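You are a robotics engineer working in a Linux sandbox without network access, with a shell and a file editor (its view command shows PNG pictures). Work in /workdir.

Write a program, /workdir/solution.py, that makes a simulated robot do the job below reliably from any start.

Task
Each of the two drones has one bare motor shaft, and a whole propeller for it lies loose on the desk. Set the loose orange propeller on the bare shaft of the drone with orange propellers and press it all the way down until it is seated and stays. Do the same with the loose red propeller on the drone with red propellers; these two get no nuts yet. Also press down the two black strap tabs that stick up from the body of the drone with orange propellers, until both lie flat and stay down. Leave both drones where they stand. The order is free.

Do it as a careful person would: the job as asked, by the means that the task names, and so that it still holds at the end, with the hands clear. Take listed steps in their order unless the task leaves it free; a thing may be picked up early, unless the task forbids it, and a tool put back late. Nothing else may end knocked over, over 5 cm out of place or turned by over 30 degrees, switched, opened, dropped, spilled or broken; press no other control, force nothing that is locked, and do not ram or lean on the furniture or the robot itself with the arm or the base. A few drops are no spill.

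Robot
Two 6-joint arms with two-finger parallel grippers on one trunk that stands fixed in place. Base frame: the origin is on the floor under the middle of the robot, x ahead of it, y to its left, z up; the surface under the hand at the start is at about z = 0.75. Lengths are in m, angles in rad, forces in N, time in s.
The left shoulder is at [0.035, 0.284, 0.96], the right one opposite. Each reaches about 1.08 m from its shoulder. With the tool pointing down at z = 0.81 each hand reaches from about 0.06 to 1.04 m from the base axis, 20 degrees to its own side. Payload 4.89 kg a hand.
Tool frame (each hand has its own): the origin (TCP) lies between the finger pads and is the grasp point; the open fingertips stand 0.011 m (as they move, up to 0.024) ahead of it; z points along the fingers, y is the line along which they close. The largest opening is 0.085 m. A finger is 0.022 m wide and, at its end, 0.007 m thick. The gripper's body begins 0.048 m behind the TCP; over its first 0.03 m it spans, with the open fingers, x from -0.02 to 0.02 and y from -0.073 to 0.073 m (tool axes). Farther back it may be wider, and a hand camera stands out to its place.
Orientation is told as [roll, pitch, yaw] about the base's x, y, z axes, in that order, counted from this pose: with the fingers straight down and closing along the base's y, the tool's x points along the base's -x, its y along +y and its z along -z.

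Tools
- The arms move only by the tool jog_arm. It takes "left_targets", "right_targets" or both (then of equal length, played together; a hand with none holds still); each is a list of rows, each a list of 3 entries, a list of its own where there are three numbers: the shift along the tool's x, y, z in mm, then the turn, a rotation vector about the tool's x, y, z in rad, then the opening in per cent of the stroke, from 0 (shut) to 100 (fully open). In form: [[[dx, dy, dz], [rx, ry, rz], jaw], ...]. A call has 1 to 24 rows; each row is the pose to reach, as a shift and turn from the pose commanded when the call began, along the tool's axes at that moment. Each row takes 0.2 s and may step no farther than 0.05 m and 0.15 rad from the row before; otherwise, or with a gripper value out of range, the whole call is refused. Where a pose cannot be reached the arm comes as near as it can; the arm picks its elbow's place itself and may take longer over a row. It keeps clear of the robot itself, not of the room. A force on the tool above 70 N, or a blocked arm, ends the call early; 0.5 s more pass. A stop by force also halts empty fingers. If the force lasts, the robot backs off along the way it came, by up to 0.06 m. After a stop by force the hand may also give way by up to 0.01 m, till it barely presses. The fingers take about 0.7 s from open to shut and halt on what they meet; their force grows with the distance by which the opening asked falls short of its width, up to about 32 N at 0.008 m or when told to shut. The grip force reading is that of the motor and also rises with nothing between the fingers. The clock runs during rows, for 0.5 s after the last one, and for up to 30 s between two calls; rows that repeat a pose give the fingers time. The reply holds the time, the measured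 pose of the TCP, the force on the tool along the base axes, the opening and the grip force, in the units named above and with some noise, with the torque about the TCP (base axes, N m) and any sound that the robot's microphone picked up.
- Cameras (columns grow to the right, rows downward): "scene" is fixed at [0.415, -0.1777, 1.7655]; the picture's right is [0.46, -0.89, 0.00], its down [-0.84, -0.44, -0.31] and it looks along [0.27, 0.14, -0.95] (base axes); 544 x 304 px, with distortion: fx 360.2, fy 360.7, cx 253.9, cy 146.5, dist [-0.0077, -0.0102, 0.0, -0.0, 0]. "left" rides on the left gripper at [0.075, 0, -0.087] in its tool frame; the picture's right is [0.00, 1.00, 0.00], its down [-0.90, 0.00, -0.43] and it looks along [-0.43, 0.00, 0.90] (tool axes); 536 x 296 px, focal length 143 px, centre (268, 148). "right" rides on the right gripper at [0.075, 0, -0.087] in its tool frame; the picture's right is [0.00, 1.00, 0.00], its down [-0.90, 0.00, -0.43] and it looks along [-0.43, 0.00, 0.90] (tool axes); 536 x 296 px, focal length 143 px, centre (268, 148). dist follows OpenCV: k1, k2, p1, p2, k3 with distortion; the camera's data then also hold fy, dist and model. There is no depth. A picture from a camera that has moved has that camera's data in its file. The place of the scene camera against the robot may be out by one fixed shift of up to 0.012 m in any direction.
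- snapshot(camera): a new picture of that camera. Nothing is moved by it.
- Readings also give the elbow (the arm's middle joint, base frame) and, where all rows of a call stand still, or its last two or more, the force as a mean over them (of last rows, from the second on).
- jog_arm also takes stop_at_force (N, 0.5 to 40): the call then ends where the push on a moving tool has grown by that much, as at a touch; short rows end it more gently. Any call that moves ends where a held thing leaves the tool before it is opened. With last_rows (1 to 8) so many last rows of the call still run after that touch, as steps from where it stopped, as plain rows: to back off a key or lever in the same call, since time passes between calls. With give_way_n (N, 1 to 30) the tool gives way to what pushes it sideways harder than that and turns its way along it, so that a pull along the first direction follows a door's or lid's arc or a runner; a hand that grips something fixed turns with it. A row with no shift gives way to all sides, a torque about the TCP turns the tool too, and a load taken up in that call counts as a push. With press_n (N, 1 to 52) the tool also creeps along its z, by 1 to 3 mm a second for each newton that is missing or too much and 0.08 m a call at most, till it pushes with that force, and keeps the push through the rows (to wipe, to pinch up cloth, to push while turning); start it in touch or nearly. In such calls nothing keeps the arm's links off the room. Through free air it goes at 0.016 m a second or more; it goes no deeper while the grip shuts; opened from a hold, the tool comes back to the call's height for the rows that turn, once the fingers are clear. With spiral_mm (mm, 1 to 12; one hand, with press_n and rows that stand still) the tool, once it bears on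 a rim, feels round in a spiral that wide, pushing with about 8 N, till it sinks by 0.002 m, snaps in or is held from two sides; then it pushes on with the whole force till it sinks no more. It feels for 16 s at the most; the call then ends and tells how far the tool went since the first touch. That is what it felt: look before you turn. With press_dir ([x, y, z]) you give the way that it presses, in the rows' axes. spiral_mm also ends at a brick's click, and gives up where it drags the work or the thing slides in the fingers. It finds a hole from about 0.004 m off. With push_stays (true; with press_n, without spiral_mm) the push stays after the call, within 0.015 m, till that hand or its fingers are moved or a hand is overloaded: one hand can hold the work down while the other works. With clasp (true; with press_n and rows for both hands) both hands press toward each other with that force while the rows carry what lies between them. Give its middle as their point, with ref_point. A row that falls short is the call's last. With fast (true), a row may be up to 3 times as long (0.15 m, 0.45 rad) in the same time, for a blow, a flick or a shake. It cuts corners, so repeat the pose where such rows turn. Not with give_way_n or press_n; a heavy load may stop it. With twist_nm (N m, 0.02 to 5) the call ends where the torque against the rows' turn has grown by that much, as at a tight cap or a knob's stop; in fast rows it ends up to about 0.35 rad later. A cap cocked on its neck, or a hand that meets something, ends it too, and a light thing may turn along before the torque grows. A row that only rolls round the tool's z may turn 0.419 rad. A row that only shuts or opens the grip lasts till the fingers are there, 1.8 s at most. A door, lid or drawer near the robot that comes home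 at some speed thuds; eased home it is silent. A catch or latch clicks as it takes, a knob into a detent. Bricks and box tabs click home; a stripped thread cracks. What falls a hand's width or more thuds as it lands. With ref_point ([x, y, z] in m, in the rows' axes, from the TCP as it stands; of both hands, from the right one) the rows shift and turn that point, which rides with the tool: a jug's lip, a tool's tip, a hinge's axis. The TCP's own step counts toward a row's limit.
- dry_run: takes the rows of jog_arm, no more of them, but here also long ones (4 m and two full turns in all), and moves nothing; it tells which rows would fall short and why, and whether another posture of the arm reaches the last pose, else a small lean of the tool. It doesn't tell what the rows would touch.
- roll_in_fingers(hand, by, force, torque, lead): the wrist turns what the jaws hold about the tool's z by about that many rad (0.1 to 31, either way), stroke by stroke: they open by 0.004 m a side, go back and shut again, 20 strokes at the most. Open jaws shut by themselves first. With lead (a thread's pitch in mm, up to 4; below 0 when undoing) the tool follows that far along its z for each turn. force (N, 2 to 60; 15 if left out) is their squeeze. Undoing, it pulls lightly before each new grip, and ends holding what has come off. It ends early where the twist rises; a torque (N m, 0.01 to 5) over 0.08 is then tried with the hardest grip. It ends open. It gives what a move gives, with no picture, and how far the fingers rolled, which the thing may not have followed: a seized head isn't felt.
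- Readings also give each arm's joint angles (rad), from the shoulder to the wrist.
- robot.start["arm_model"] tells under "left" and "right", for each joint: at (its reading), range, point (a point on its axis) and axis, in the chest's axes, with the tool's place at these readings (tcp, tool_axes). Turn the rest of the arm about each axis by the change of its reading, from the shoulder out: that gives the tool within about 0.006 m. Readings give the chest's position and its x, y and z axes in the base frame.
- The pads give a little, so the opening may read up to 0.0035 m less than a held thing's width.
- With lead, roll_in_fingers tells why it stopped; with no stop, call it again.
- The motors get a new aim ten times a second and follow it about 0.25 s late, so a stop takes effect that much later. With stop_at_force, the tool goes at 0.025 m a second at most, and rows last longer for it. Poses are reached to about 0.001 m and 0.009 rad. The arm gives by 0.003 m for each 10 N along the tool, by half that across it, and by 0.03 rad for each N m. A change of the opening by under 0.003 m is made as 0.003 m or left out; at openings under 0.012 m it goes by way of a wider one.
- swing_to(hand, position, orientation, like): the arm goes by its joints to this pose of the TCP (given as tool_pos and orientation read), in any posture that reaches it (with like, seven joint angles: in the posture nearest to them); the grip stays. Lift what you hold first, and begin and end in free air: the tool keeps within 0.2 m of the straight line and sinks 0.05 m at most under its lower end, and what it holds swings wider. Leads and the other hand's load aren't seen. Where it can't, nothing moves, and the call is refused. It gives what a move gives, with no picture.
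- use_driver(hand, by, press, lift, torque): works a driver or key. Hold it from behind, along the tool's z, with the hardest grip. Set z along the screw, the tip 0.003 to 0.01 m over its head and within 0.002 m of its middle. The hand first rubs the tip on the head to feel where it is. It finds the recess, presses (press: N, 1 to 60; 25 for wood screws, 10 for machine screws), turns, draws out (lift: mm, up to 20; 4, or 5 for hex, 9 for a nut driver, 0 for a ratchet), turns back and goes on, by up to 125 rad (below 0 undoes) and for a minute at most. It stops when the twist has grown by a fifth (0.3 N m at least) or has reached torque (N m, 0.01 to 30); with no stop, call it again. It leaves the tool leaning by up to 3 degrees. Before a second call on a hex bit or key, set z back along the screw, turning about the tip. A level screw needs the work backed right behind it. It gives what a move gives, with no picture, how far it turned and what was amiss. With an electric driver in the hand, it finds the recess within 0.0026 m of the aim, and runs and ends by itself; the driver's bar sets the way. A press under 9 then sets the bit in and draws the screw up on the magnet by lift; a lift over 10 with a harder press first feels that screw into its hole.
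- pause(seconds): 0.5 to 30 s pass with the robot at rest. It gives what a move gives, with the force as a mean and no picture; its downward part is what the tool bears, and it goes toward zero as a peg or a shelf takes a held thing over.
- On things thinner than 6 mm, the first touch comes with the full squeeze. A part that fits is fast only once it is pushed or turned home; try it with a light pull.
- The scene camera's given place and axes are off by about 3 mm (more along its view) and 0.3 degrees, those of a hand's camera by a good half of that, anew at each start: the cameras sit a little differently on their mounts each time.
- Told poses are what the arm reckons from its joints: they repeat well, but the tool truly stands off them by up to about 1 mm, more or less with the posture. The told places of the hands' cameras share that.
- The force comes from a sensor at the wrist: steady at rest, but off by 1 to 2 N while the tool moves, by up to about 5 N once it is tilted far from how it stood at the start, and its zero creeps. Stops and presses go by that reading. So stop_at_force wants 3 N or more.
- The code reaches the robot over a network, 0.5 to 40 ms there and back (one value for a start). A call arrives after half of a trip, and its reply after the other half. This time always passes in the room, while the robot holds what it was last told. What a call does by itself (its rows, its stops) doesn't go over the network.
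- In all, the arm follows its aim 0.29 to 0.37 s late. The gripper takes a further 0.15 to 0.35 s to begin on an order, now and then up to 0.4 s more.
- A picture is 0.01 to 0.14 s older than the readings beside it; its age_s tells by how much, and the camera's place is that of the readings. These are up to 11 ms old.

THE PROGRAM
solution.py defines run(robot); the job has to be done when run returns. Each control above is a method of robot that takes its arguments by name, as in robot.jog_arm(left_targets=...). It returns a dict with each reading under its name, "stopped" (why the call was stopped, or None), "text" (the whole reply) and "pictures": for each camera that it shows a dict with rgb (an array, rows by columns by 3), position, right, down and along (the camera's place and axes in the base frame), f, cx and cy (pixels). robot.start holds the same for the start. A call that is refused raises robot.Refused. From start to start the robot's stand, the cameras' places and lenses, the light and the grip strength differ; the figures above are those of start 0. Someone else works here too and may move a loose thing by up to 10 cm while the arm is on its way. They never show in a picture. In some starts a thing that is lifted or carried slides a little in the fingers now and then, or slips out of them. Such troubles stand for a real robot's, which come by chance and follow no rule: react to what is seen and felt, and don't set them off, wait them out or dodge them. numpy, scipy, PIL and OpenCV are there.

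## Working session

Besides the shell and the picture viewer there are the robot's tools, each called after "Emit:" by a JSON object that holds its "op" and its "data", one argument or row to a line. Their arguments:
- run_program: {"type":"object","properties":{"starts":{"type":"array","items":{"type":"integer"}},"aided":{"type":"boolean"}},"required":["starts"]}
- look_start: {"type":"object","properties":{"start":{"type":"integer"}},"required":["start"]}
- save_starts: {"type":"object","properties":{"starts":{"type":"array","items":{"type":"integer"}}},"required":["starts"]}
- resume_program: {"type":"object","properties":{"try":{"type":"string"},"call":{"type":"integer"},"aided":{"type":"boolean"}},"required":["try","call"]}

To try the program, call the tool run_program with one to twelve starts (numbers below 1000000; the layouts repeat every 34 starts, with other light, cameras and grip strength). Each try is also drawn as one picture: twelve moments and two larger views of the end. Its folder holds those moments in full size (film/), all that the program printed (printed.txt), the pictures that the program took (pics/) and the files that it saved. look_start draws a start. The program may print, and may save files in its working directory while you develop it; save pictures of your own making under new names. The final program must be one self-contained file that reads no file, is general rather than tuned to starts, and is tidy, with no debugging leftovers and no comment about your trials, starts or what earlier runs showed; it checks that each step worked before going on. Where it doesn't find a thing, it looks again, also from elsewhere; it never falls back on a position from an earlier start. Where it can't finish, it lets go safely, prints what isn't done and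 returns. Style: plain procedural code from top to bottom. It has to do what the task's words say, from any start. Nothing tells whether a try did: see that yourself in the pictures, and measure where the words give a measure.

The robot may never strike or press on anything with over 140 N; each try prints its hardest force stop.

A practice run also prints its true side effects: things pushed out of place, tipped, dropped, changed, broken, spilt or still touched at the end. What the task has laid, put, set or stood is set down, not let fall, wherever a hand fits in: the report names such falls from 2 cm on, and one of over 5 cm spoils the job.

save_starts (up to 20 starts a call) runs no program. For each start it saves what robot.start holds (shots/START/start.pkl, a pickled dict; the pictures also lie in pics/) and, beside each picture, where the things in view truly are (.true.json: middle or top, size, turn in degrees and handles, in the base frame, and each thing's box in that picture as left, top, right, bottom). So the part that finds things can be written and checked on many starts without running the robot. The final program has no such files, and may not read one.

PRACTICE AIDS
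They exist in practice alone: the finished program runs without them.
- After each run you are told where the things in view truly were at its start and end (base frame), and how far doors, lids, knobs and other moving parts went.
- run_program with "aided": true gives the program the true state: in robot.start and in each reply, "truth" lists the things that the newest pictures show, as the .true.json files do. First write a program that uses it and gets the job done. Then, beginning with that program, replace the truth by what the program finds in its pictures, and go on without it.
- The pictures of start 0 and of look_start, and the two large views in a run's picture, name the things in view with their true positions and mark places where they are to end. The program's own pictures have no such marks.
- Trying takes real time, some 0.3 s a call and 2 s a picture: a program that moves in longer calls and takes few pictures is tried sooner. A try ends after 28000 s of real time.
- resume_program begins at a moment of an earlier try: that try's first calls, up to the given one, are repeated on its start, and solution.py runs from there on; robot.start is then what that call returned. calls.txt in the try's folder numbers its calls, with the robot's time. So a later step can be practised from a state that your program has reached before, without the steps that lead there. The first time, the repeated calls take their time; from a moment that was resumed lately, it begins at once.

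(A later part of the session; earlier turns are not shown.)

View /workdir/view/a.png

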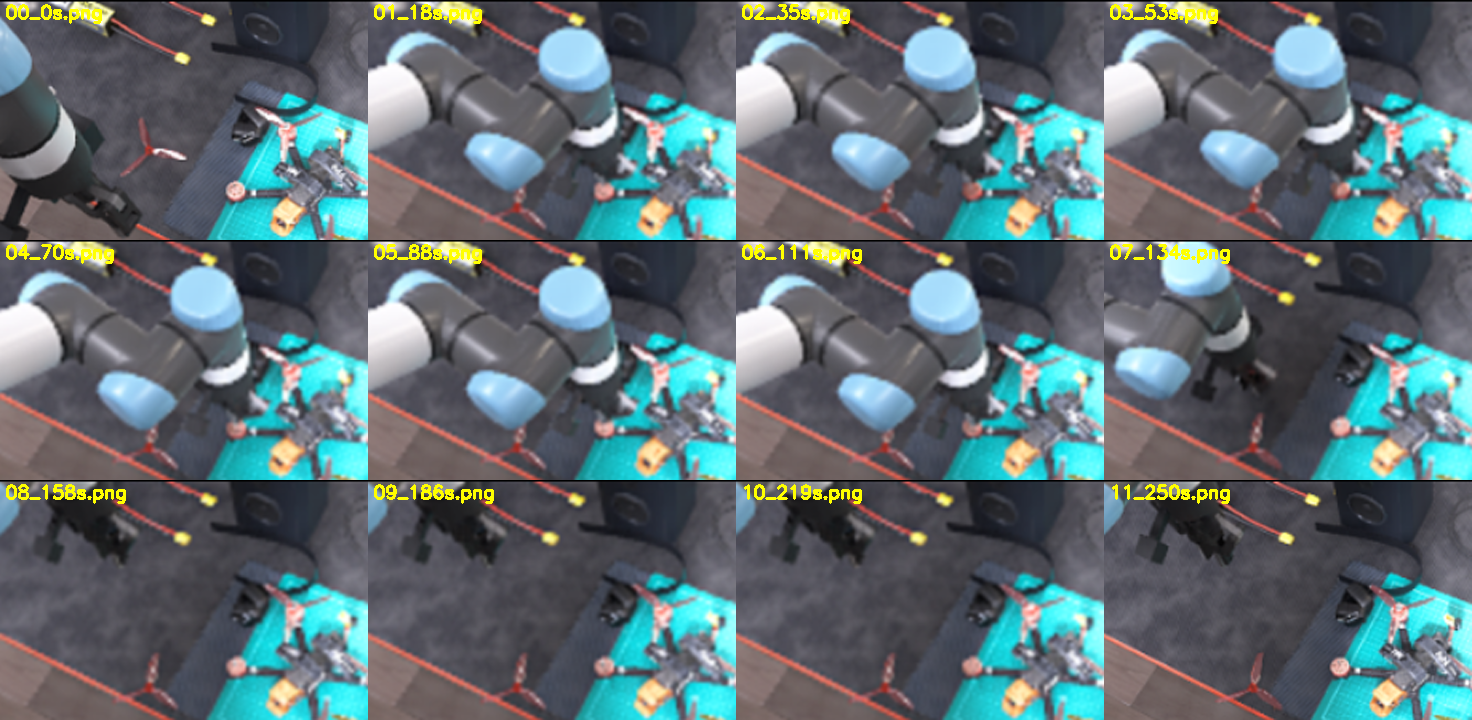

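Emit:
{"op": "run_program", "data": {
  "starts": [3,4],
  "aided": true
}}

```text
start 3: the program ran to its end; ended at 384 s after 274 calls; force stops 0; side effects: none; picture: runs/011_start3/film.png
truly, at the start (base frame, m): amber drone nose port motor middle [0.695, -0.205, 0.776], turned to -0.0 degrees (shut 0.0, open 360.0); red drone nose starboard motor middle [0.715, 0.209, 0.776], turned to 0.0 degrees (shut 0.0, open 360.0); amber drone nose strap tab middle [0.789, -0.075, 0.808], turned to 70.0 degrees (shut 0.0, open 70.0); amber drone tail strap tab middle [0.814, -0.201, 0.817], turned to 70.0 degrees (shut 0.0, open 70.0); red drone nose strap tab middle [0.777, 0.147, 0.796], turned to -0.0 degrees (shut 0.0, open 70.0); red drone nose battery strap middle [0.772, 0.122, 0.79], slid to -0.0 (shut -0.003, open 0.003); red-propeller drone middle [0.767, 0.109, 0.777], turned -99.0 degrees; red tail starboard propeller middle [0.844, 0.199, 0.786], turned -90.0 degrees; tied strap bundle middle [0.831, 0.247, 0.77], turned -88.0 degrees; red drone tail starboard motor middle [0.847, 0.187, 0.776], turned to -0.3 degrees (shut 0.0, open 360.0); red drone tail battery strap middle [0.811, 0.09, 0.792], slid to -0.0 (shut -0.003, open 0.003); red nose starboard propeller middle [0.713, 0.371, 0.754], turned -90.0 degrees; red nose port propeller middle [0.69, 0.019, 0.786], turned -89.0 degrees; red drone tail strap tab middle [0.807, 0.065, 0.797], turned to -0.0 degrees (shut 0.0, open 70.0); red drone nose port motor middle [0.686, 0.031, 0.775], turned to 0.3 degrees (shut 0.0, open 360.0); red drone power socket middle [0.865, 0.099, 0.807], turned to 8.0 degrees (shut -15.0, open 45.0)
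truly, at the end (base frame, m): amber drone nose port motor middle [0.692, -0.203, 0.776], turned to 180.3 degrees (shut 0.0, open 360.0); red drone nose starboard motor middle [0.715, 0.209, 0.776], turned to -104.8 degrees (shut 0.0, open 360.0); amber drone nose strap tab middle [0.79, -0.075, 0.808], turned to 70.0 degrees (shut 0.0, open 70.0); amber drone tail strap tab middle [0.812, -0.202, 0.817], turned to 70.0 degrees (shut 0.0, open 70.0); red nose starboard propeller middle [0.711, 0.368, 0.754], turned -98.0 degrees; amber nose port propeller middle [0.702, -0.393, 0.757], turned -85.0 degrees; padded pouch middle [0.87, -0.377, 0.77]; tied strap bundle middle [0.83, 0.247, 0.77], turned -88.0 degrees; propeller nut middle [0.824, -0.23, 0.795], turned -92.0 degrees; amber tail port propeller middle [0.815, -0.222, 0.788], turned -92.0 degrees; yellow battery plug middle [0.899, 0.424, 0.754], turned -180.0 degrees; amber drone tail port motor middle [0.824, -0.23, 0.776], turned to 0.0 degrees (shut 0.0, open 360.0); drone video goggles middle [0.743, -0.592, 0.801], turned -20.0 degrees; propeller nut middle [0.847, 0.187, 0.793], turned -90.0 degrees; yellow battery black lead middle [0.893, 0.498, 0.758]; red tail starboard propeller middle [0.844, 0.199, 0.786], turned -90.0 degrees
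truly, parts that move: amber drone nose port motor turns from 0 (shut) to 360 (open) degrees: -0 at the start, -0 to 182 on the way, 180.3 at the end; red drone nose starboard motor turns from 0 (shut) to 360 (open) degrees: 0 at the start, -108.6 to 0 on the way, -104.8 at the end; amber drone nose strap tab turns from 0 (shut) to 70 (open) degrees: 70 at the start, 70 to 70 on the way, 70 at the end; amber drone tail strap tab turns from 0 (shut) to 70 (open) degrees: 70 at the start, 70 to 70 on the way, 70 at the end; red drone nose strap tab turns from 0 (shut) to 70 (open) degrees: -0 at the start, -0 to -0 on the way, -0 at the end; red drone nose battery strap slides from -3 (shut) to 3 (open) mm: -0 at the start, -0 to -0 on the way, -0 at the end; red drone tail starboard motor turns from 0 (shut) to 360 (open) degrees: -0.3 at the start, -0.3 to -0.2 on the way, -0.3 at the end; red drone tail battery strap slides from -3 (shut) to 3 (open) mm: -0 at the start, -0 to -0 on the way, -0 at the end
3.85] MISS [0.42 0.56 0.94 0.51] now [-0.   -0.24] 0.97 [716.3 207.4]
(0, 1) [-0.21  1.78] [-1.16  1.05  3.77] MISS [0.31 0.35 0.54 0.27] now [ 0.23 -0.16] 0.95 [716.1 207.4]
(-1, 0) [-1.12  0.5 ] [-1.04  0.71  4.33] MISS [0.85 0.66 0.62 0.74] now [-0.12 -0.12] 0.95 [715.46 207.27]
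(0, -1) [-0.63 -1.21] [ 0.25 -0.57  4.02] MISS [0.85 0.55 0.79 0.67] now [-0.   -0.16] 0.96 [715.57 207.51]
(0, 0) [ 0.16 -0.1 ] [ 0.01 -0.42  4.05] MISS [0.31 0.38 0.23 0.62] now [-0.04  0.04] 0.97 [715.59 207.64]
(0.7, 0.7) [0.65 0.64] [0.51 0.64 4.12] MISS [0.08 0.08] now [-0.12 -0.19] 0.96 [715.68 207.53]
(-0.7, 0.7) [-0.72  0.7 ] [-0.88  0.14  3.78] MISS [0.02 0.02] now [-0.   -0.24] 0.97 [715.41 207.56]
(-0.7, -0.7) [-0.04 -0.24] [ 0.15 -0.11  4.  ] MISS [0.35 0.31 0.35 0.7 ] now [ 0.42 -0.44] 0.95 [715.54 207.51]
(0.7, -0.7) [ 1.01 -1.28] [ 1.22 -0.93  3.9 ] MISS [0.38 0.56 0.41 0.86] now [ 0.27 -0.28] 0.95 [715.34 207.56]
right bias [-0.85 -0.22  0.  ] held [ 9.97  0.56 23.  ]
(0, 0) [-0.   -0.43] [-0.   -0.83  8.75] in   [0.17 0.2  0.2  0.42] now [-0.06  0.  ] 0.96 [ 695.24 -206.31]
(0.5, 0) [0.48 0.37] [0.58 0.77 1.87] MISS [0.33 0.45 0.58 0.43] now [ 0.44 -0.17] 0.98 [ 694.76 -206.04]
(0, 0.5) [0.63 0.61] [0.46 0.71 1.87] MISS [0.64 0.58 0.53 0.6 ] now [-0.06 -0.28] 0.97 [ 694.62 -206.22]
(-0.5, 0) [-0.19 -0.69] [-0.09 -0.59  8.9 ] in   [0.21 0.43 0.76 0.44] now [ 0.39 -0.41] 0.94 [ 694.38 -205.84]
(0, -0.5) [ 0.28 -0.5 ] [ 0.28 -0.39  2.08] MISS [0.13 0.28 0.72 0.28] now [0.28 0.1 ] 0.95 [ 694.38 -205.47]
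(1, 0) [ 1.23 -0.45] [0.58 0.35 1.87] MISS [0.4  0.55 0.66 0.5 ] now [ 0.28 -0.12] 0.97 [ 693.96 -205.24]
(0, 1) [0.41 1.78] [0.65 1.68 1.83] MISS [0.54 0.59 0.75 0.93] now [ 0.55 -0.34] 0.97 [ 693.56 -205.02]
(-1, 0) [-1.2   0.84] [-1.1   0.64  1.96] MISS [0.19 0.34 0.34 0.92] now [ 0.5  -0.34] 0.95 [ 693.67 -204.84]
(0, -1) [-0.12 -0.64] [-0.12 -0.94  8.38] in   [1.02 0.82 0.43 0.84] now [ 0.44 -0.5 ] 0.95 [ 694.27 -205.27]
(0, 0) [ 0.86 -0.71] [0.66 0.1  2.27] MISS [0.47 0.48 0.48 0.71] now [ 0.28 -0.34] 0.97 [ 693.42 -205.02]
(0.7, 0.7) [0.58 0.7 ] [0.68 1.14 2.07] MISS [0.98 0.39 0.53 0.12] now [ 0.28 -0.45] 0.95 [ 693.2  -204.84]
(-0.7, 0.7) [0.24 0.56] [0.44 0.56 1.95] MISS [0.15 0.17 0.17 0.17] now [ 0.05 -0.23] 0.97 [ 693.31 -204.76]
(-0.7, -0.7) [-1.25 -0.41] [-1.25 -0.11  2.22] MISS [0.38 0.49 0.49 0.89] now [0.22 0.05] 0.95 [ 693.22 -204.53]
(0.7, -0.7) [-0.02 -0.19] [ 0.08 -0.59  8.85] in   [0.59 0.6  0.42 0.69] now [ 0.11 -0.23] 0.98 [ 692.91 -204.4 ]

start 4: the program ran to its end; ended at 386 s after 282 calls; force stops 0; side effects: none; picture: runs/011_start4/film.png
truly, at the start (base frame, m): amber drone nose port motor middle [0.745, -0.255, 0.776], turned to -0.0 degrees (shut 0.0, open 360.0); red drone nose starboard motor middle [0.765, 0.159, 0.776], turned to 0.0 degrees (shut 0.0, open 360.0); amber drone nose strap tab middle [0.839, -0.125, 0.808], turned to 70.0 degrees (shut 0.0, open 70.0); amber drone tail strap tab middle [0.864, -0.251, 0.817], turned to 70.0 degrees (shut 0.0, open 70.0); amber nose port propeller middle [0.75, -0.446, 0.757], turned -90.0 degrees; amber drone nose battery strap middle [0.831, -0.18, 0.797], slid to -0.0 (shut -0.003, open 0.003); amber tail port propeller middle [0.868, -0.271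, 0.788], turned -90.0 degrees; amber drone tail port motor middle [0.877, -0.278, 0.776], turned to -0.0 degrees (shut 0.0, open 360.0); amber drone tail battery strap middle [0.873, -0.196, 0.797], slid to -0.0 (shut -0.003, open 0.003); amber-propeller drone middle [0.825, -0.176, 0.777], turned -99.0 degrees; red drone nose strap tab middle [0.827, 0.097, 0.796], turned to -0.0 degrees (shut 0.0, open 70.0); red nose starboard propeller middle [0.763, 0.321, 0.754], turned -90.0 degrees; red nose port propeller middle [0.74, -0.031, 0.786], turned -89.0 degrees; red drone nose battery strap middle [0.822, 0.072, 0.79], slid to -0.0 (shut -0.003, open 0.003); red drone nose port motor middle [0.736, -0.019, 0.775], turned to 0.3 degrees (shut 0.0, open 360.0); padded pouch middle [0.92, -0.427, 0.77]
truly, at the end (base frame, m): amber drone nose port motor middle [0.744, -0.256, 0.776], turned to 37.0 degrees (shut 0.0, open 360.0); red drone nose starboard motor middle [0.761, 0.159, 0.776], turned to 17.6 degrees (shut 0.0, open 360.0); amber drone nose strap tab middle [0.838, -0.125, 0.808], turned to 70.0 degrees (shut 0.0, open 70.0); amber drone tail strap tab middle [0.863, -0.251, 0.817], turned to 70.0 degrees (shut 0.0, open 70.0); red nose starboard propeller middle [0.759, 0.318, 0.754], turned -97.0 degrees; amber nose port propeller middle [0.749, -0.44, 0.757], turned -87.0 degrees; tied strap bundle middle [0.88, 0.198, 0.77], turned -88.0 degrees; padded pouch middle [0.92, -0.427, 0.77]; propeller nut middle [0.876, -0.278, 0.795], turned -90.0 degrees; amber tail port propeller middle [0.867, -0.271, 0.788], turned -90.0 degrees; yellow battery plug middle [0.949, 0.374, 0.754], turned -180.0 degrees; amber drone tail port motor middle [0.876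, -0.278, 0.776], turned to -0.0 degrees (shut 0.0, open 360.0); propeller nut middle [0.894, 0.14, 0.794], turned -89.0 degrees; drone video goggles middle [0.793, -0.642, 0.801], turned -20.0 degrees; red tail starboard propeller middle [0.89, 0.152, 0.786], turned -89.0 degrees; yellow battery black lead middle [0.943, 0.448, 0.758]
truly, parts that move: amber drone nose port motor turns from 0 (shut) to 360 (open) degrees: -0 at the start, -5.4 to 38.2 on the way, 37 at the end; red drone nose starboard motor turns from 0 (shut) to 360 (open) degrees: 0 at the start, 0 to 33.9 on the way, 17.6 at the end; amber drone nose strap tab turns from 0 (shut) to 70 (open) degrees: 70 at the start, 70 to 70 on the way, 70 at the end; amber drone tail strap tab turns from 0 (shut) to 70 (open) degrees: 70 at the start, 70 to 70 on the way, 70 at the end; amber drone nose battery strap slides from -3 (shut) to 3 (open) mm: -0 at the start, -0 to -0 on the way, -0 at the end; amber drone tail port motor turns from 0 (shut) to 360 (open) degrees: -0 at the start, -0 to -0 on the way, -0 at the end; amber drone tail battery strap slides from -3 (shut) to 3 (open) mm: -0 at the start, -0 to -0 on the way, -0 at the end; red drone nose strap tab turns from 0 (shut) to 70 (open) degrees: -0 at the start, -0 to -0 on the way, -0 at the end
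.28 0.35 0.71] now [-0.42  0.76] 0.94 [764.12 156.42]
(0, 1) [-0.05  1.23] [-0.27  0.88  3.17] MISS [0.16 1.02 0.87 0.77] now [-0.18  0.59] 0.92 [762.86 156.53]
(-1, 0) [-0.12  0.18] [-0.62 -0.16  3.42] MISS [0.9  0.54 0.86 0.58] now [-0.45  0.72] 0.91 [762.3  156.49]
(0, -1) [ 0.18 -1.02] [ 0.46 -1.03  9.05] in   [0.43 0.31 0.31 1.  ] now [-0.03  0.51] 0.93 [762.23 156.56]
(0, 0) [0.52 0.28] [-0.61  0.02  3.09] MISS [0.9  0.52 0.63 0.59] now [-0.18  0.52] 0.95 [762.21 156.51]
(0.7, 0.7) [0.43 0.74] [0.08 0.82 8.37] in   [0.32 0.72 0.27 0.27] now [-0.06  0.63] 0.93 [762.3  156.42]
(-0.7, 0.7) [-0.54  0.55] [-0.54  0.84  3.37] MISS [0.46 0.77 0.24 0.69] now [-0.14  0.55] 0.86 [761.41 156.82]
(-0.7, -0.7) [-0.57 -1.26] [-0.55 -0.13  3.17] MISS [0.31 0.31 0.73 0.95] now [-0.3   0.64] 0.92 [760.83 156.91]
(0.7, -0.7) [ 1.04 -0.77] [ 0.9  -1.07  3.41] MISS [0.56 0.46 0.37 0.35] now [-0.3   0.64] 0.92 [760.86 156.82]
right bias [-0.57 -0.16  0.  ] held [12.91 -1.17 23.  ]
(0, 0) [-0.07 -0.05] [ 0.03 -0.55  9.33] in   [0.73 0.58 0.44 0.09] now [ 0.93 -0.12] 0.98 [ 743.31 -254.07]
(0.5, 0) [-0.04 -1.04] [ 0.36 -1.04  2.37] MISS [0.17 0.27 0.27 0.27] now [1.17 0.01] 0.98 [ 743. -254.]
(0, 0.5) [-0.08 -0.44] [-0.08 -0.34  7.97] in   [0.64 0.67 0.82 0.78] now [ 1.27 -0.29] 0.96 [ 743.2  -254.07]
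(-0.5, 0) [-0.69  0.03] [-0.69  0.03  2.23] MISS [0.24 0.2  0.2  0.23] now [1.44 0.38] 0.97 [ 743.27 -254.24]
(0, -0.5) [-0.06 -0.81] [ 0.04 -1.11  8.57] in   [0.26 0.96 0.35 0.48] now [ 1.38 -0.  ] 0.96 [ 743.33 -254.29]
(1, 0) [1.19 1.15] [1.29 1.05 2.37] MISS [0.49 0.55 0.41 0.41] now [1.49 0.11] 0.96 [ 743.07 -254.33]
(0, 1) [0.28 0.74] [0.08 0.94 2.47] MISS [1.05 0.63 0.38 0.77] now [1.05 0.72] 0.97 [ 743.04 -254.42]
(-1, 0) [-0.9   0.23] [-1.36  0.13  2.27] MISS [0.31 0.44 0.81 0.79] now [0.99 0.44] 0.96 [ 742.96 -254.29]
(0, -1) [ 0.12 -0.99] [-0.28 -0.89  2.64] MISS [0.56 0.98 0.37 0.12] now [0.82 0.16] 0.97 [ 743.27 -254.8 ]
(0, 0) [ 0.22 -0.35] [ 0.22 -0.45  8.79] in   [0.48 0.71 0.76 0.4 ] now [1.21 0.38] 0.92 [ 742.8  -254.47]
(0.7, 0.7) [0.94 0.12] [0.84 0.12 2.72] MISS [0.7  0.47 0.47 0.82] now [-0.12  0.11] 0.95 [ 742.42 -254.18]
(-0.7, 0.7) [-0.81  0.09] [-0.51  0.69  2.54] MISS [0.55 0.46 0.53 0.62] now [0.94 0.55] 0.97 [ 742.29 -254.27]
(-0.7, -0.7) [-0.68 -1.28] [-1.33 -0.78  2.41] MISS [0.53 0.8  0.49 0.85] now [0.88 0.11] 0.94 [ 742.24 -254.11]
(0.7, -0.7) [ 0.72 -1.08] [ 0.82 -1.18  2.34] MISS [0.73 0.22 0.35 0.89] now [0.32 0.33] 0.95 [ 742.27 -254.29]
```

```bash
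cd /workdir && ls && cat base.py vis.py e9.py
```

```text
base.py
crop.py
e1.py
e2.py
e3.py
e4.py
e5.py
e6.py
e7.py
e8.py
e9.py
geo.py
mont.py
pics
runs
shots
solution.py
start0
t1.py
truth.py
view
vis.py
import numpy as np, cv2, pickle
from scipy.spatial.transform import Rotation as Rot
DOWN = np.diag([-1.0, 1.0, -1.0])
S = {}
LOG = []
def axes(yaw=0.0, pitch=0.0, roll=0.0):
    return Rot.from_euler('xyz', [roll, pitch, yaw]).as_matrix() @ DOWN
def pose(h):
    r = S['r']
    return np.array(r[h + '_tool_pos']), Rot.from_euler('xyz', r[h + '_orientation']).as_matrix() @ DOWN
def begin(robot):
    S['robot'] = robot; S['r'] = robot.start
    S['jaw'] = {h: min(100.0, robot.start[h + '_grip_width'] / 0.00085) for h in ('left', 'right')}
def note(r, tag=''):
    if 'left_tool_pos' in r: S['r'] = r
    return r
def show(h, tag=''):
    r = S['r']
    print(tag, 't', r['clock'], r[h+'_tool_pos'], r[h+'_orientation'], 'F', r[h+'_force'], 'T', r[h+'_ft_torque'], 'w', r[h+'_grip_width'], r[h+'_grip_force'], r['stopped'], [l for l in r['text'].split('\n') if not l.startswith(('left_','right_','chest','clock'))])
def move(h, p=None, R=None, jaw=None, step=0.04, hold=1, **kw):
    p0, R0 = pose(h)
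    p = p0 if p is None else np.array(p, float); R = R0 if R is None else R
    if jaw is not None: S['jaw'][h] = jaw
    d = R0.T @ (p - p0); w = Rot.from_matrix(R0.T @ R).as_rotvec()
    n = max(1, int(np.ceil(max(np.linalg.norm(d) / step, np.linalg.norm(w) / 0.14))))
    if n + hold > 24:
        k = 20 / n
        move(h, p0 + k * (p - p0), R0 @ Rot.from_rotvec(k * w).as_matrix(), step=step, hold=0, **kw)
        if S['r']['stopped']: return S['r']
        return move(h, p, R, step=step, hold=hold, **kw)
    rows = [[(d * 1000 * min(i, n) / n).tolist(), (w * min(i, n) / n).tolist(), float(S['jaw'][h])] for i in range(1, n + hold + 1)]
    return note(S['robot'].jog_arm(**{h + '_targets': rows}, **kw))
def snap(cam, tag=''):
    r = S['robot'].snapshot(camera=cam)
    note(r)
    pic = r['pictures'][cam]
    LOG.append(dict(tag=tag, cam=cam, pic=pic, truth=r.get('truth'), r={k: v for k, v in S['r'].items() if k not in ('pictures', 'truth')}))
    return pic
def save():
    pickle.dump(LOG, open('log.pkl', 'wb'))
def tr(name):
    for t in LOG[-1]['truth'] or []:
        if t['name'] == name: return t
def show(h, tag=''):
    r = S['r']
    ex=[l[:150] for l in r['text'].split('\n') if not l.startswith(('left','right','chest','clock'))]
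    print(tag, 't', r['clock'], r[h+'_tool_pos'], r[h+'_orientation'], 'F', r[h+'_force'], 'T', r[h+'_ft_torque'], 'w', r[h+'_grip_width'], r[h+'_grip_force'], ex)
def tn(name, key='now'):
    for t in S['r'].get('truth') or []:
        if t['name'] == name: return t.get(key)
import numpy as np, cv2
from scipy import ndimage, optimize
UP = np.array([0.0, 0.0, 1.0])

def project(pic, points):
    d = np.asarray(points, float) - pic['position']
    z = np.maximum(d @ pic['along'], 1e-6)
    x, y = d @ pic['right'] / z, d @ pic['down'] / z
    return pic['cx'] - 0.5 + pic['f'] * x, pic['cy'] - 0.5 + pic.get('fy', pic['f']) * y

def sample(pic, image, points, order=1):
    col, row = project(pic, points)
    return ndimage.map_coordinates(image, [row, col], order=order, mode='nearest', prefilter=False)

def circle(angles):
    return np.stack([np.cos(angles), np.sin(angles), np.zeros_like(angles)], -1)

def climb(score, start, reach, step):
    """The place on the level plane through start, within reach, where score is highest."""
    best = np.array(start, float)
    while step > 2e-5:
        a = np.arange(-round(reach / step), round(reach / step) + 1) * step
        tries = best + np.stack([*np.meshgrid(a, a), np.zeros((len(a), len(a)))], -1).reshape(-1, 3)
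        values = score(tries)
        best = tries[np.argmax(values)]
        reach, step = step, step / 3
    return best, float(values.max())

def ring_centre(pic, images, guess, radius, reach):
    rings = np.linspace(0.1, 1, 12)[:, None, None] * radius * circle(np.arange(32) * np.pi / 16)
    weight = np.sqrt(np.linspace(0.1, 1, 12)); weight/=weight.sum()
    def score(centres):
        between = within = 0
        for image in images:
            v = sample(pic, image, centres[:, None, None] + rings, 3)
            m = v.mean(2)
            between = between + (m - (m @ weight)[:, None]) ** 2 @ weight
            within = within + v.var(2) @ weight
        return between / (between + within + 4.0)
    return climb(score, guess, reach, 0.0006)

def channels(pic):
    return [c.astype(np.float32) for c in np.moveaxis(pic['rgb'], 2, 0)]

def redness(pic):
    r, g, b = channels(pic)
    return r - g

def shaft_tip(pic, guess):
    r,g,b = channels(pic)
    c, s1 = ring_centre(pic, [r,g,b], guess, 0.014, 0.006)
    c2, s2 = ring_centre(pic, [(r+g+b)/3], c, 0.0042, 0.0018)
    return c2, s2, c, s1

def hub_hole(pic, guess):
    return ring_centre(pic, [redness(pic)], guess, 0.0048, 0.004)

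def hub_outline(pic, guess, R, reach=0.005, rad=0.0066, hh=0.0035):
    """hub seen obliquely; guess = middle of the hub; R tool axes"""
    red = redness(pic)
    a = np.radians(np.r_[np.arange(-40, 41, 5), np.arange(85, 146, 5), -np.arange(85, 146, 5)])
    out = np.cos(a)[:, None] * R[:, 0] + np.sin(a)[:, None] * R[:, 1]
    rim = out * rad + np.sign(np.cos(a))[:, None] * R[:, 2] * hh
    def score(c):
        d = sample(pic, red, c[:, None] + rim - out * 0.0007, 3) - sample(pic, red, c[:, None] + rim + out * 0.0007, 3)
        return d.mean(1)
    return climb(score, guess, reach, 0.0005)
Z=np.array([0,0,1.]); CAM=np.array([0.075,0,-0.087])
np.set_printoptions(precision=2,suppress=True)
def heard(): return [l[:14] for l in S['r']['text'].split('\n') if l.startswith(('heard','stopped'))]
def shift(h,d,**kw):
    p,R=pose(h); return move(h,p+d,R,**kw)
def run(robot):
    begin(robot)
    T={t['name']:t for t in robot.start['truth']}
    o=np.array(T['amber drone nose port motor']['centre'])-[0.745,-0.255,0.776]
    out=[]
    for h,hub,yaw,m in (('left',np.array([0.7695,0.3295,0.750]),44,np.array([0.7653,0.1592,0.798])),('right',np.array([0.750,-0.431,0.753]),-90,np.array([0.745,-0.255,0.799]))):
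        hub=hub+o; m=m+o; R=axes(np.radians(yaw))
        move(h,hub-R@CAM+Z*0.20,R,jaw=28); move(h,hub-R@CAM+Z*0.13,R,hold=2); pic=snap(h,'prop top'); hole,s=hub_hole(pic,hub+Z*0.0035)
        p=hole-R[:,0]*0.018; p[2]=hub[2]
        move(h,p+Z*0.036,R)
        move(h,p+Z*0.020,R,step=0.003,stop_at_force=4); shift(h,Z*0.001,hold=2); pic=snap(h,'down')
        p,Q=pose(h); c,s=hub_outline(pic,p+Q@[.018,0,.0195],Q); bias=Q.T@(c-hole); bias[2]=0
        shift(h,R[:,0]*0.011,step=0.002,jaw=20,hold=2); move(h,jaw=0,hold=5); p0=pose(h)[0]
        shift(h,Z*0.012,step=0.01,hold=2); pic=snap(h,'held'); p,Q=pose(h); c,s=hub_outline(pic,p+Q@[.0115,0,.0195],Q); held=Q.T@(c-p)-bias; held[2]=0.023
        print(h,'bias',bias*1000,'held',held*1000)
        shift(h,Z*0.045,step=0.01)
        offs=[(0,0),(0.5,0),(0,0.5),(-0.5,0),(0,-0.5),(1,0),(0,1),(-1,0),(0,-1),(0,0),(0.7,0.7),(-0.7,0.7),(-0.7,-0.7),(0.7,-0.7)]
        for off in offs:
            q=m-R@CAM; q[2]=0.833; move(h,q,R,step=0.02,hold=2); pic=snap(h,'shaft'); m,s2,c1,s1=shaft_tip(pic,m)
            p,Q=pose(h); c,s=hub_outline(pic,p+Q@[.0115,0,.0195],Q); now=Q.T@(c-p)-bias
            aim=m+R@[off[0]/1000,off[1]/1000,0]
            move(h,aim-R@held+Z*0.007,R,step=0.02); errs=[]
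            for k in range(4):
                p,Q=pose(h); e=aim+Z*0.002-(p+Q@held); errs.append(np.linalg.norm(e[:2])*1000)
                if k and errs[-1]<0.15: break
                shift(h,e,hold=2)
            p,Q=pose(h); a=R.T@(p+Q@held-m)*1000
            shift(h,-Z*0.0105,step=0.0015,stop_at_force=5); miss=bool(S['r']['stopped']); p,Q=pose(h); b=R.T@(p+Q@held-m)*1000
            print(off,a[:2],b,'MISS' if miss else 'in  ',np.array(errs),'now',(now-held)[:2]*1000,'%.2f'%s2,m[:2]*1000)
            out.append((h,a,b,miss,now-held))
            shift(h,Z*(0.833-p[2]),step=0.005)
        move(h,p0+Z*0.055,R,step=0.02); move(h,p0,R,step=0.01); move(h,jaw=25,hold=4); move(h,p0+Z*0.2,R)
    save(); pickle.dump(out,open('out.pkl','wb'))
```

```bash
cd /workdir && cat geo.py mont.py crop.py truth.py && cat e7.py && cat runs/011_start3/printed.txt | head -120
```

```text
import numpy as np, cv2, pickle
def project(pic, P):
    d = np.asarray(P, float) - pic['position']
    z = d @ pic['along']; x = d @ pic['right'] / z; y = d @ pic['down'] / z
    if 'dist' in pic:
        k1, k2, p1, p2, k3 = pic['dist']; r2 = x*x + y*y
        k = 1 + r2*(k1 + r2*(k2 + r2*k3)); x, y = x*k, y*k
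    return np.stack([pic['cx'] + pic['f']*x, pic['cy'] + pic.get('fy', pic['f'])*y], -1)
def plane(pic, c, u, v, half, res, off=0.5):
    n = int(round(half/res)); a = np.arange(-n, n+1)*res
    P = np.array(c) + a[None,:,None]*np.array(u) + a[:,None,None]*np.array(v)
    uv = (project(pic, P)-off).astype(np.float32)
    return cv2.remap(pic['rgb'], uv[...,0], uv[...,1], cv2.INTER_CUBIC)
def top(pic, c, half, res):
    return plane(pic, c, [0,-1,0], [-1,0,0], half, res)
def grid(im, res, every):
    im = im.copy(); n = im.shape[0]//2; k = every/res
    for i in range(-int(n/k), int(n/k)+1):
        for j in range(-int(n/k), int(n/k)+1):
            cv2.circle(im, (int(round(n+i*k)), int(round(n+j*k))), 2 if i==0 and j==0 else 1, (255,255,0), -1)
    return im
def bgr(im): return np.ascontiguousarray(im[..., ::-1])
def log(run):
    import glob
    return pickle.load(open(glob.glob(f'runs/{run:03d}_*/log.pkl')[0], 'rb'))
def logs(run, s): return pickle.load(open(f'runs/{run:03d}_start{s}/log.pkl','rb'))
import cv2,sys,numpy as np
def mont(files,out,cols=2,scale=1.0,labels=None):
    ims=[]
    for i,f in enumerate(files):
        im=cv2.imread(f) if isinstance(f,str) else f
        im=cv2.resize(im,None,fx=scale,fy=scale,interpolation=cv2.INTER_CUBIC)
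        if labels is not None: cv2.putText(im,str(labels[i]),(5,18),0,0.6,(0,255,255),2)
        ims.append(im)
    h=max(i.shape[0] for i in ims);w=max(i.shape[1] for i in ims)
    rows=(len(ims)+cols-1)//cols
    M=np.zeros((rows*h,cols*w,3),np.uint8)
    for i,im in enumerate(ims):
        M[i//cols*h:i//cols*h+im.shape[0],i%cols*w:i%cols*w+im.shape[1]]=im
    cv2.imwrite(out,M)
if __name__=='__main__':
    mont(sys.argv[4:],sys.argv[1],int(sys.argv[2]),float(sys.argv[3]),labels=[f.split('/')[-1] for f in sys.argv[4:]])
import sys; from geo import *; from mont import mont
def crops(L, box=(208,110,328,210), s=5, cols=3, out='view/a.png', idx=None):
    ims=[];labs=[]
    for i,e in enumerate(L):
        if idx is not None and i not in idx: continue
        ims.append(bgr(e['pic']['rgb'][box[1]:box[3],box[0]:box[2]])); labs.append(f"{i} {e['tag']}")
    mont(ims,out,cols,s,labels=labs)
if __name__=='__main__':
    crops(log(int(sys.argv[1])), idx=eval(sys.argv[2]) if len(sys.argv)>2 else None, s=4)
import json,glob,pickle,numpy as np
def truth(i):
    d={}
    for c in ('scene','left','right'):
        for t in json.load(open(f'shots/{i}/pics/000_{c}.true.json'))['things']:
            d.setdefault(t['name'],t)
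    return d
def start(i): return pickle.load(open(f'shots/{i}/start.pkl','rb'))
Z=np.array([0,0,1.]); CAM=np.array([0.075,0,-0.087]); K={}
def see(h,tag):
    snap(h,tag)
    for t in LOG[-1]['truth']: K[t['name']]=t
    LOG[-1]['known']=dict(K)
def over(h,c,zc,yaw=0,pitch=0):
    R=axes(yaw,pitch); move(h,np.array([c[0],c[1],zc])-R@CAM,R,hold=2)
def lift(h,z): 
    p,R=pose(h); move(h,[p[0],p[1],max(z,p[2])],R,step=0.02)
def park(h):
    lift(h,0.95); move(h,[0.58,0.45 if h=='left' else -0.45,1.03],axes(),jaw=100)
def hubof(name):
    t=K[name]; a=np.radians(t['yaw']+90); off,b=((0,0.015),-90) if 'amber' in name else ((0.0065,0.0085),-76)
    hub=np.array(t['centre'])+Rot.from_euler('z',a).apply([*off,0]); hub[2]=t['foot_top_z'][0]
    return hub,np.radians((b+t['yaw']+90+60)%120-60)
def heard(): return [l for l in S['r']['text'].split('\n') if l.startswith(('heard','stopped','the '))]
def fit(h,name,motor,drone):
    over(h,K[drone]['centre'],1.02,0,0.25); see(h,'drone '+drone)
    over(h,K[motor]['centre'],0.935); see(h,'motor top'); 
    m=np.array(K[motor]['centre']); move(h,[m[0]+0.025,m[1],0.845],axes(),hold=2); see(h,'motor oblique')
    lift(h,0.88)
    if name not in K: over(h,[m[0],m[1]+(0.17 if h=='left' else -0.17)],1.0); see(h,'search')
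    for attempt in range(3):
        for i in range(3):
            hub,yaw=hubof(name); over(h,hub,0.92,yaw,0.15); see(h,'prop top')
            if np.linalg.norm(hubof(name)[0]-hub)<0.003: break
            print('MOVED',hubof(name)[0]-hub)
        R=axes(yaw); p=hub-R[:,0]*0.017
        move(h,p+Z*0.05,R,jaw=28,hold=3); see(h,'pregrasp')
        if np.linalg.norm(hubof(name)[0]-hub)>0.003: print('MOVED late',hubof(name)[0]-hub); lift(h,0.85); continue
        move(h,p+Z*0.020,R,step=0.003,stop_at_force=4); zt=pose(h)[0][2]; p[2]=zt+0.001; move(h,p,R); see(h,'down')
        p=p+R[:,0]*0.010; move(h,p,R,step=0.002,jaw=20,hold=2); move(h,jaw=0,hold=5); w=S['r'][h+'_grip_width']
        move(h,p+Z*0.015,R,step=0.01); see(h,'held'); print(name,'touch',round(zt-hub[2],4),'w',w,K[name]['tilt'],heard())
        R=axes(0); m=np.array(K[motor]['centre']); m[2]=0
        if S['r'][h+'_grip_width']>0.008: move(h,p+Z*0.06,R,step=0.01); print(heard())
        if S['r'][h+'_grip_width']>0.008: move(h,m-R[:,0]*0.0102+Z*0.835,R,step=0.02); print(heard())
        see(h,'carried'); print(S['r'][h+'_grip_width'],K[name])
        if S['r'][h+'_grip_width']<0.008: print('LOST'); lift(h,0.88); move(h,jaw=100,hold=4); see(h,'lost'); continue
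        move(h,m-R[:,0]*0.0102+Z*0.825,R,step=0.005,hold=2); see(h,'near')
        move(h,hold=3,press_n=20,spiral_mm=4); print(pose(h)[0],heard()); see(h,'pressed')
        move(h,jaw=22,hold=4); lift(h,0.85); move(h,jaw=100); over(h,m,0.935); see(h,'seated top'); print(K[name]['foot_top_z'])
        move(h,[m[0]+0.025,m[1],0.845],axes(),hold=2); see(h,'seated oblique')
        break
    park(h)
def run(robot):
    begin(robot)
    for t in robot.start['truth']: K[t['name']]=t
    for h,y in (('left',0.25),('right',-0.25)):
        over(h,[0.76,y],1.10,0,0.25)
    for h in ('left','right'): see(h,'overview')
    park('left'); h='right'
    m=np.array(K['amber drone nose port motor']['centre']); C=m+[0.0803,0.079,0]; C[2]=0
    K.setdefault('amber-propeller drone',{'centre':C}); K.setdefault('red-propeller drone',{'centre':C+[-0.008,0.235,0]})
    a=np.radians(-9.3); u=np.array([np.cos(a),np.sin(a),0]); v=np.array([-np.sin(a),np.cos(a),0]); R=axes(a)
    over(h,C,1.02,0,0.25); see(h,'drone open')
    over(h,C+u*0.028,0.98,a,0.1); see(h,'tabs open')
    for name,uu,sg,vv,zz in (('amber drone nose strap tab',0.006,1,0.018,0.828),('amber drone tail strap tab',0.051,-1,0.028,0.828)):
        P=lambda vv,z: C+u*uu+v*sg*vv+Z*(z+0.024)
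        move(h,P(0.095,0.87),R,jaw=0); move(h,P(0.095,zz),R,step=0.02); move(h,P(vv,zz),R,step=0.008); x=heard()
        move(h,P(vv,0.805),R,step=0.003,stop_at_force=6); print(name,pose(h)[0][2],x,heard()[:1]); move(h,P(vv,0.87),R,step=0.02)
    move(h,jaw=100); over(h,C+u*0.028,0.98,a,0.1); see(h,'tabs shut')
    fit('right','amber nose port propeller','amber drone nose port motor','amber-propeller drone')
    fit('left','red nose starboard propeller','red drone nose starboard motor','red-propeller drone')
    save()
left bias [ 0.34 -0.15  0.  ] held [10.63 -1.45 23.  ]
(0, 0) [-0.1   0.12] [0.29 0.04 4.04] MISS [0.25 0.16 0.16 0.16] now [ 0.35 -0.36] 0.95 [715.86 207.  ]
(0.5, 0) [ 0.27 -0.58] [ 0.6  -0.49  3.97] MISS [0.71 0.29 0.7  0.58] now [ 0.57 -0.6 ] 0.95 [715.79 206.84]
(0, 0.5) [-0.83  0.26] [-0.68  0.4   4.05] MISS [0.89 0.56 0.56 0.86] now [-0.16  0.08] 0.97 [716.23 207.67]
(-0.5, 0) [-0.55  0.05] [-0.08  0.04  8.61] in   [0.25 0.07] now [-0.   -0.16] 0.98 [716.39 207.44]
(0, -0.5) [ 0.07 -0.37] [ 0.36 -0.37  4.07] MISS [0.38 0.26 0.65 0.16] now [-0.2  -0.11] 0.97 [716.28 207.38]
(1, 0) [ 1.47 -0.2 ] [1.29 0.39 3.85] MISS [0.42 0.56 0.94 0.51] now [-0.   -0.24] 0.97 [716.3 207.4]
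(0, 1) [-0.21  1.78] [-1.16  1.05  3.77] MISS [0.31 0.35 0.54 0.27] now [ 0.23 -0.16] 0.95 [716.1 207.4]
(-1, 0) [-1.12  0.5 ] [-1.04  0.71  4.33] MISS [0.85 0.66 0.62 0.74] now [-0.12 -0.12] 0.95 [715.46 207.27]
(0, -1) [-0.63 -1.21] [ 0.25 -0.57  4.02] MISS [0.85 0.55 0.79 0.67] now [-0.   -0.16] 0.96 [715.57 207.51]
(0, 0) [ 0.16 -0.1 ] [ 0.01 -0.42  4.05] MISS [0.31 0.38 0.23 0.62] now [-0.04  0.04] 0.97 [715.59 207.64]
(0.7, 0.7) [0.65 0.64] [0.51 0.64 4.12] MISS [0.08 0.08] now [-0.12 -0.19] 0.96 [715.68 207.53]
(-0.7, 0.7) [-0.72  0.7 ] [-0.88  0.14  3.78] MISS [0.02 0.02] now [-0.   -0.24] 0.97 [715.41 207.56]
(-0.7, -0.7) [-0.04 -0.24] [ 0.15 -0.11  4.  ] MISS [0.35 0.31 0.35 0.7 ] now [ 0.42 -0.44] 0.95 [715.54 207.51]
(0.7, -0.7) [ 1.01 -1.28] [ 1.22 -0.93  3.9 ] MISS [0.38 0.56 0.41 0.86] now [ 0.27 -0.28] 0.95 [715.34 207.56]
right bias [-0.85 -0.22  0.  ] held [ 9.97  0.56 23.  ]
(0, 0) [-0.   -0.43] [-0.   -0.83  8.75] in   [0.17 0.2  0.2  0.42] now [-0.06  0.  ] 0.96 [ 695.24 -206.31]
(0.5, 0) [0.48 0.37] [0.58 0.77 1.87] MISS [0.33 0.45 0.58 0.43] now [ 0.44 -0.17] 0.98 [ 694.76 -206.04]
(0, 0.5) [0.63 0.61] [0.46 0.71 1.87] MISS [0.64 0.58 0.53 0.6 ] now [-0.06 -0.28] 0.97 [ 694.62 -206.22]
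(-0.5, 0) [-0.19 -0.69] [-0.09 -0.59  8.9 ] in   [0.21 0.43 0.76 0.44] now [ 0.39 -0.41] 0.94 [ 694.38 -205.84]
(0, -0.5) [ 0.28 -0.5 ] [ 0.28 -0.39  2.08] MISS [0.13 0.28 0.72 0.28] now [0.28 0.1 ] 0.95 [ 694.38 -205.47]
(1, 0) [ 1.23 -0.45] [0.58 0.35 1.87] MISS [0.4  0.55 0.66 0.5 ] now [ 0.28 -0.12] 0.97 [ 693.96 -205.24]
(0, 1) [0.41 1.78] [0.65 1.68 1.83] MISS [0.54 0.59 0.75 0.93] now [ 0.55 -0.34] 0.97 [ 693.56 -205.02]
(-1, 0) [-1.2   0.84] [-1.1   0.64  1.96] MISS [0.19 0.34 0.34 0.92] now [ 0.5  -0.34] 0.95 [ 693.67 -204.84]
(0, -1) [-0.12 -0.64] [-0.12 -0.94  8.38] in   [1.02 0.82 0.43 0.84] now [ 0.44 -0.5 ] 0.95 [ 694.27 -205.27]
(0, 0) [ 0.86 -0.71] [0.66 0.1  2.27] MISS [0.47 0.48 0.48 0.71] now [ 0.28 -0.34] 0.97 [ 693.42 -205.02]
(0.7, 0.7) [0.58 0.7 ] [0.68 1.14 2.07] MISS [0.98 0.39 0.53 0.12] now [ 0.28 -0.45] 0.95 [ 693.2  -204.84]
(-0.7, 0.7) [0.24 0.56] [0.44 0.56 1.95] MISS [0.15 0.17 0.17 0.17] now [ 0.05 -0.23] 0.97 [ 693.31 -204.76]
(-0.7, -0.7) [-1.25 -0.41] [-1.25 -0.11  2.22] MISS [0.38 0.49 0.49 0.89] now [0.22 0.05] 0.95 [ 693.22 -204.53]
(0.7, -0.7) [-0.02 -0.19] [ 0.08 -0.59  8.85] in   [0.59 0.6  0.42 0.69] now [ 0.11 -0.23] 0.98 [ 692.91 -204.4 ]
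```

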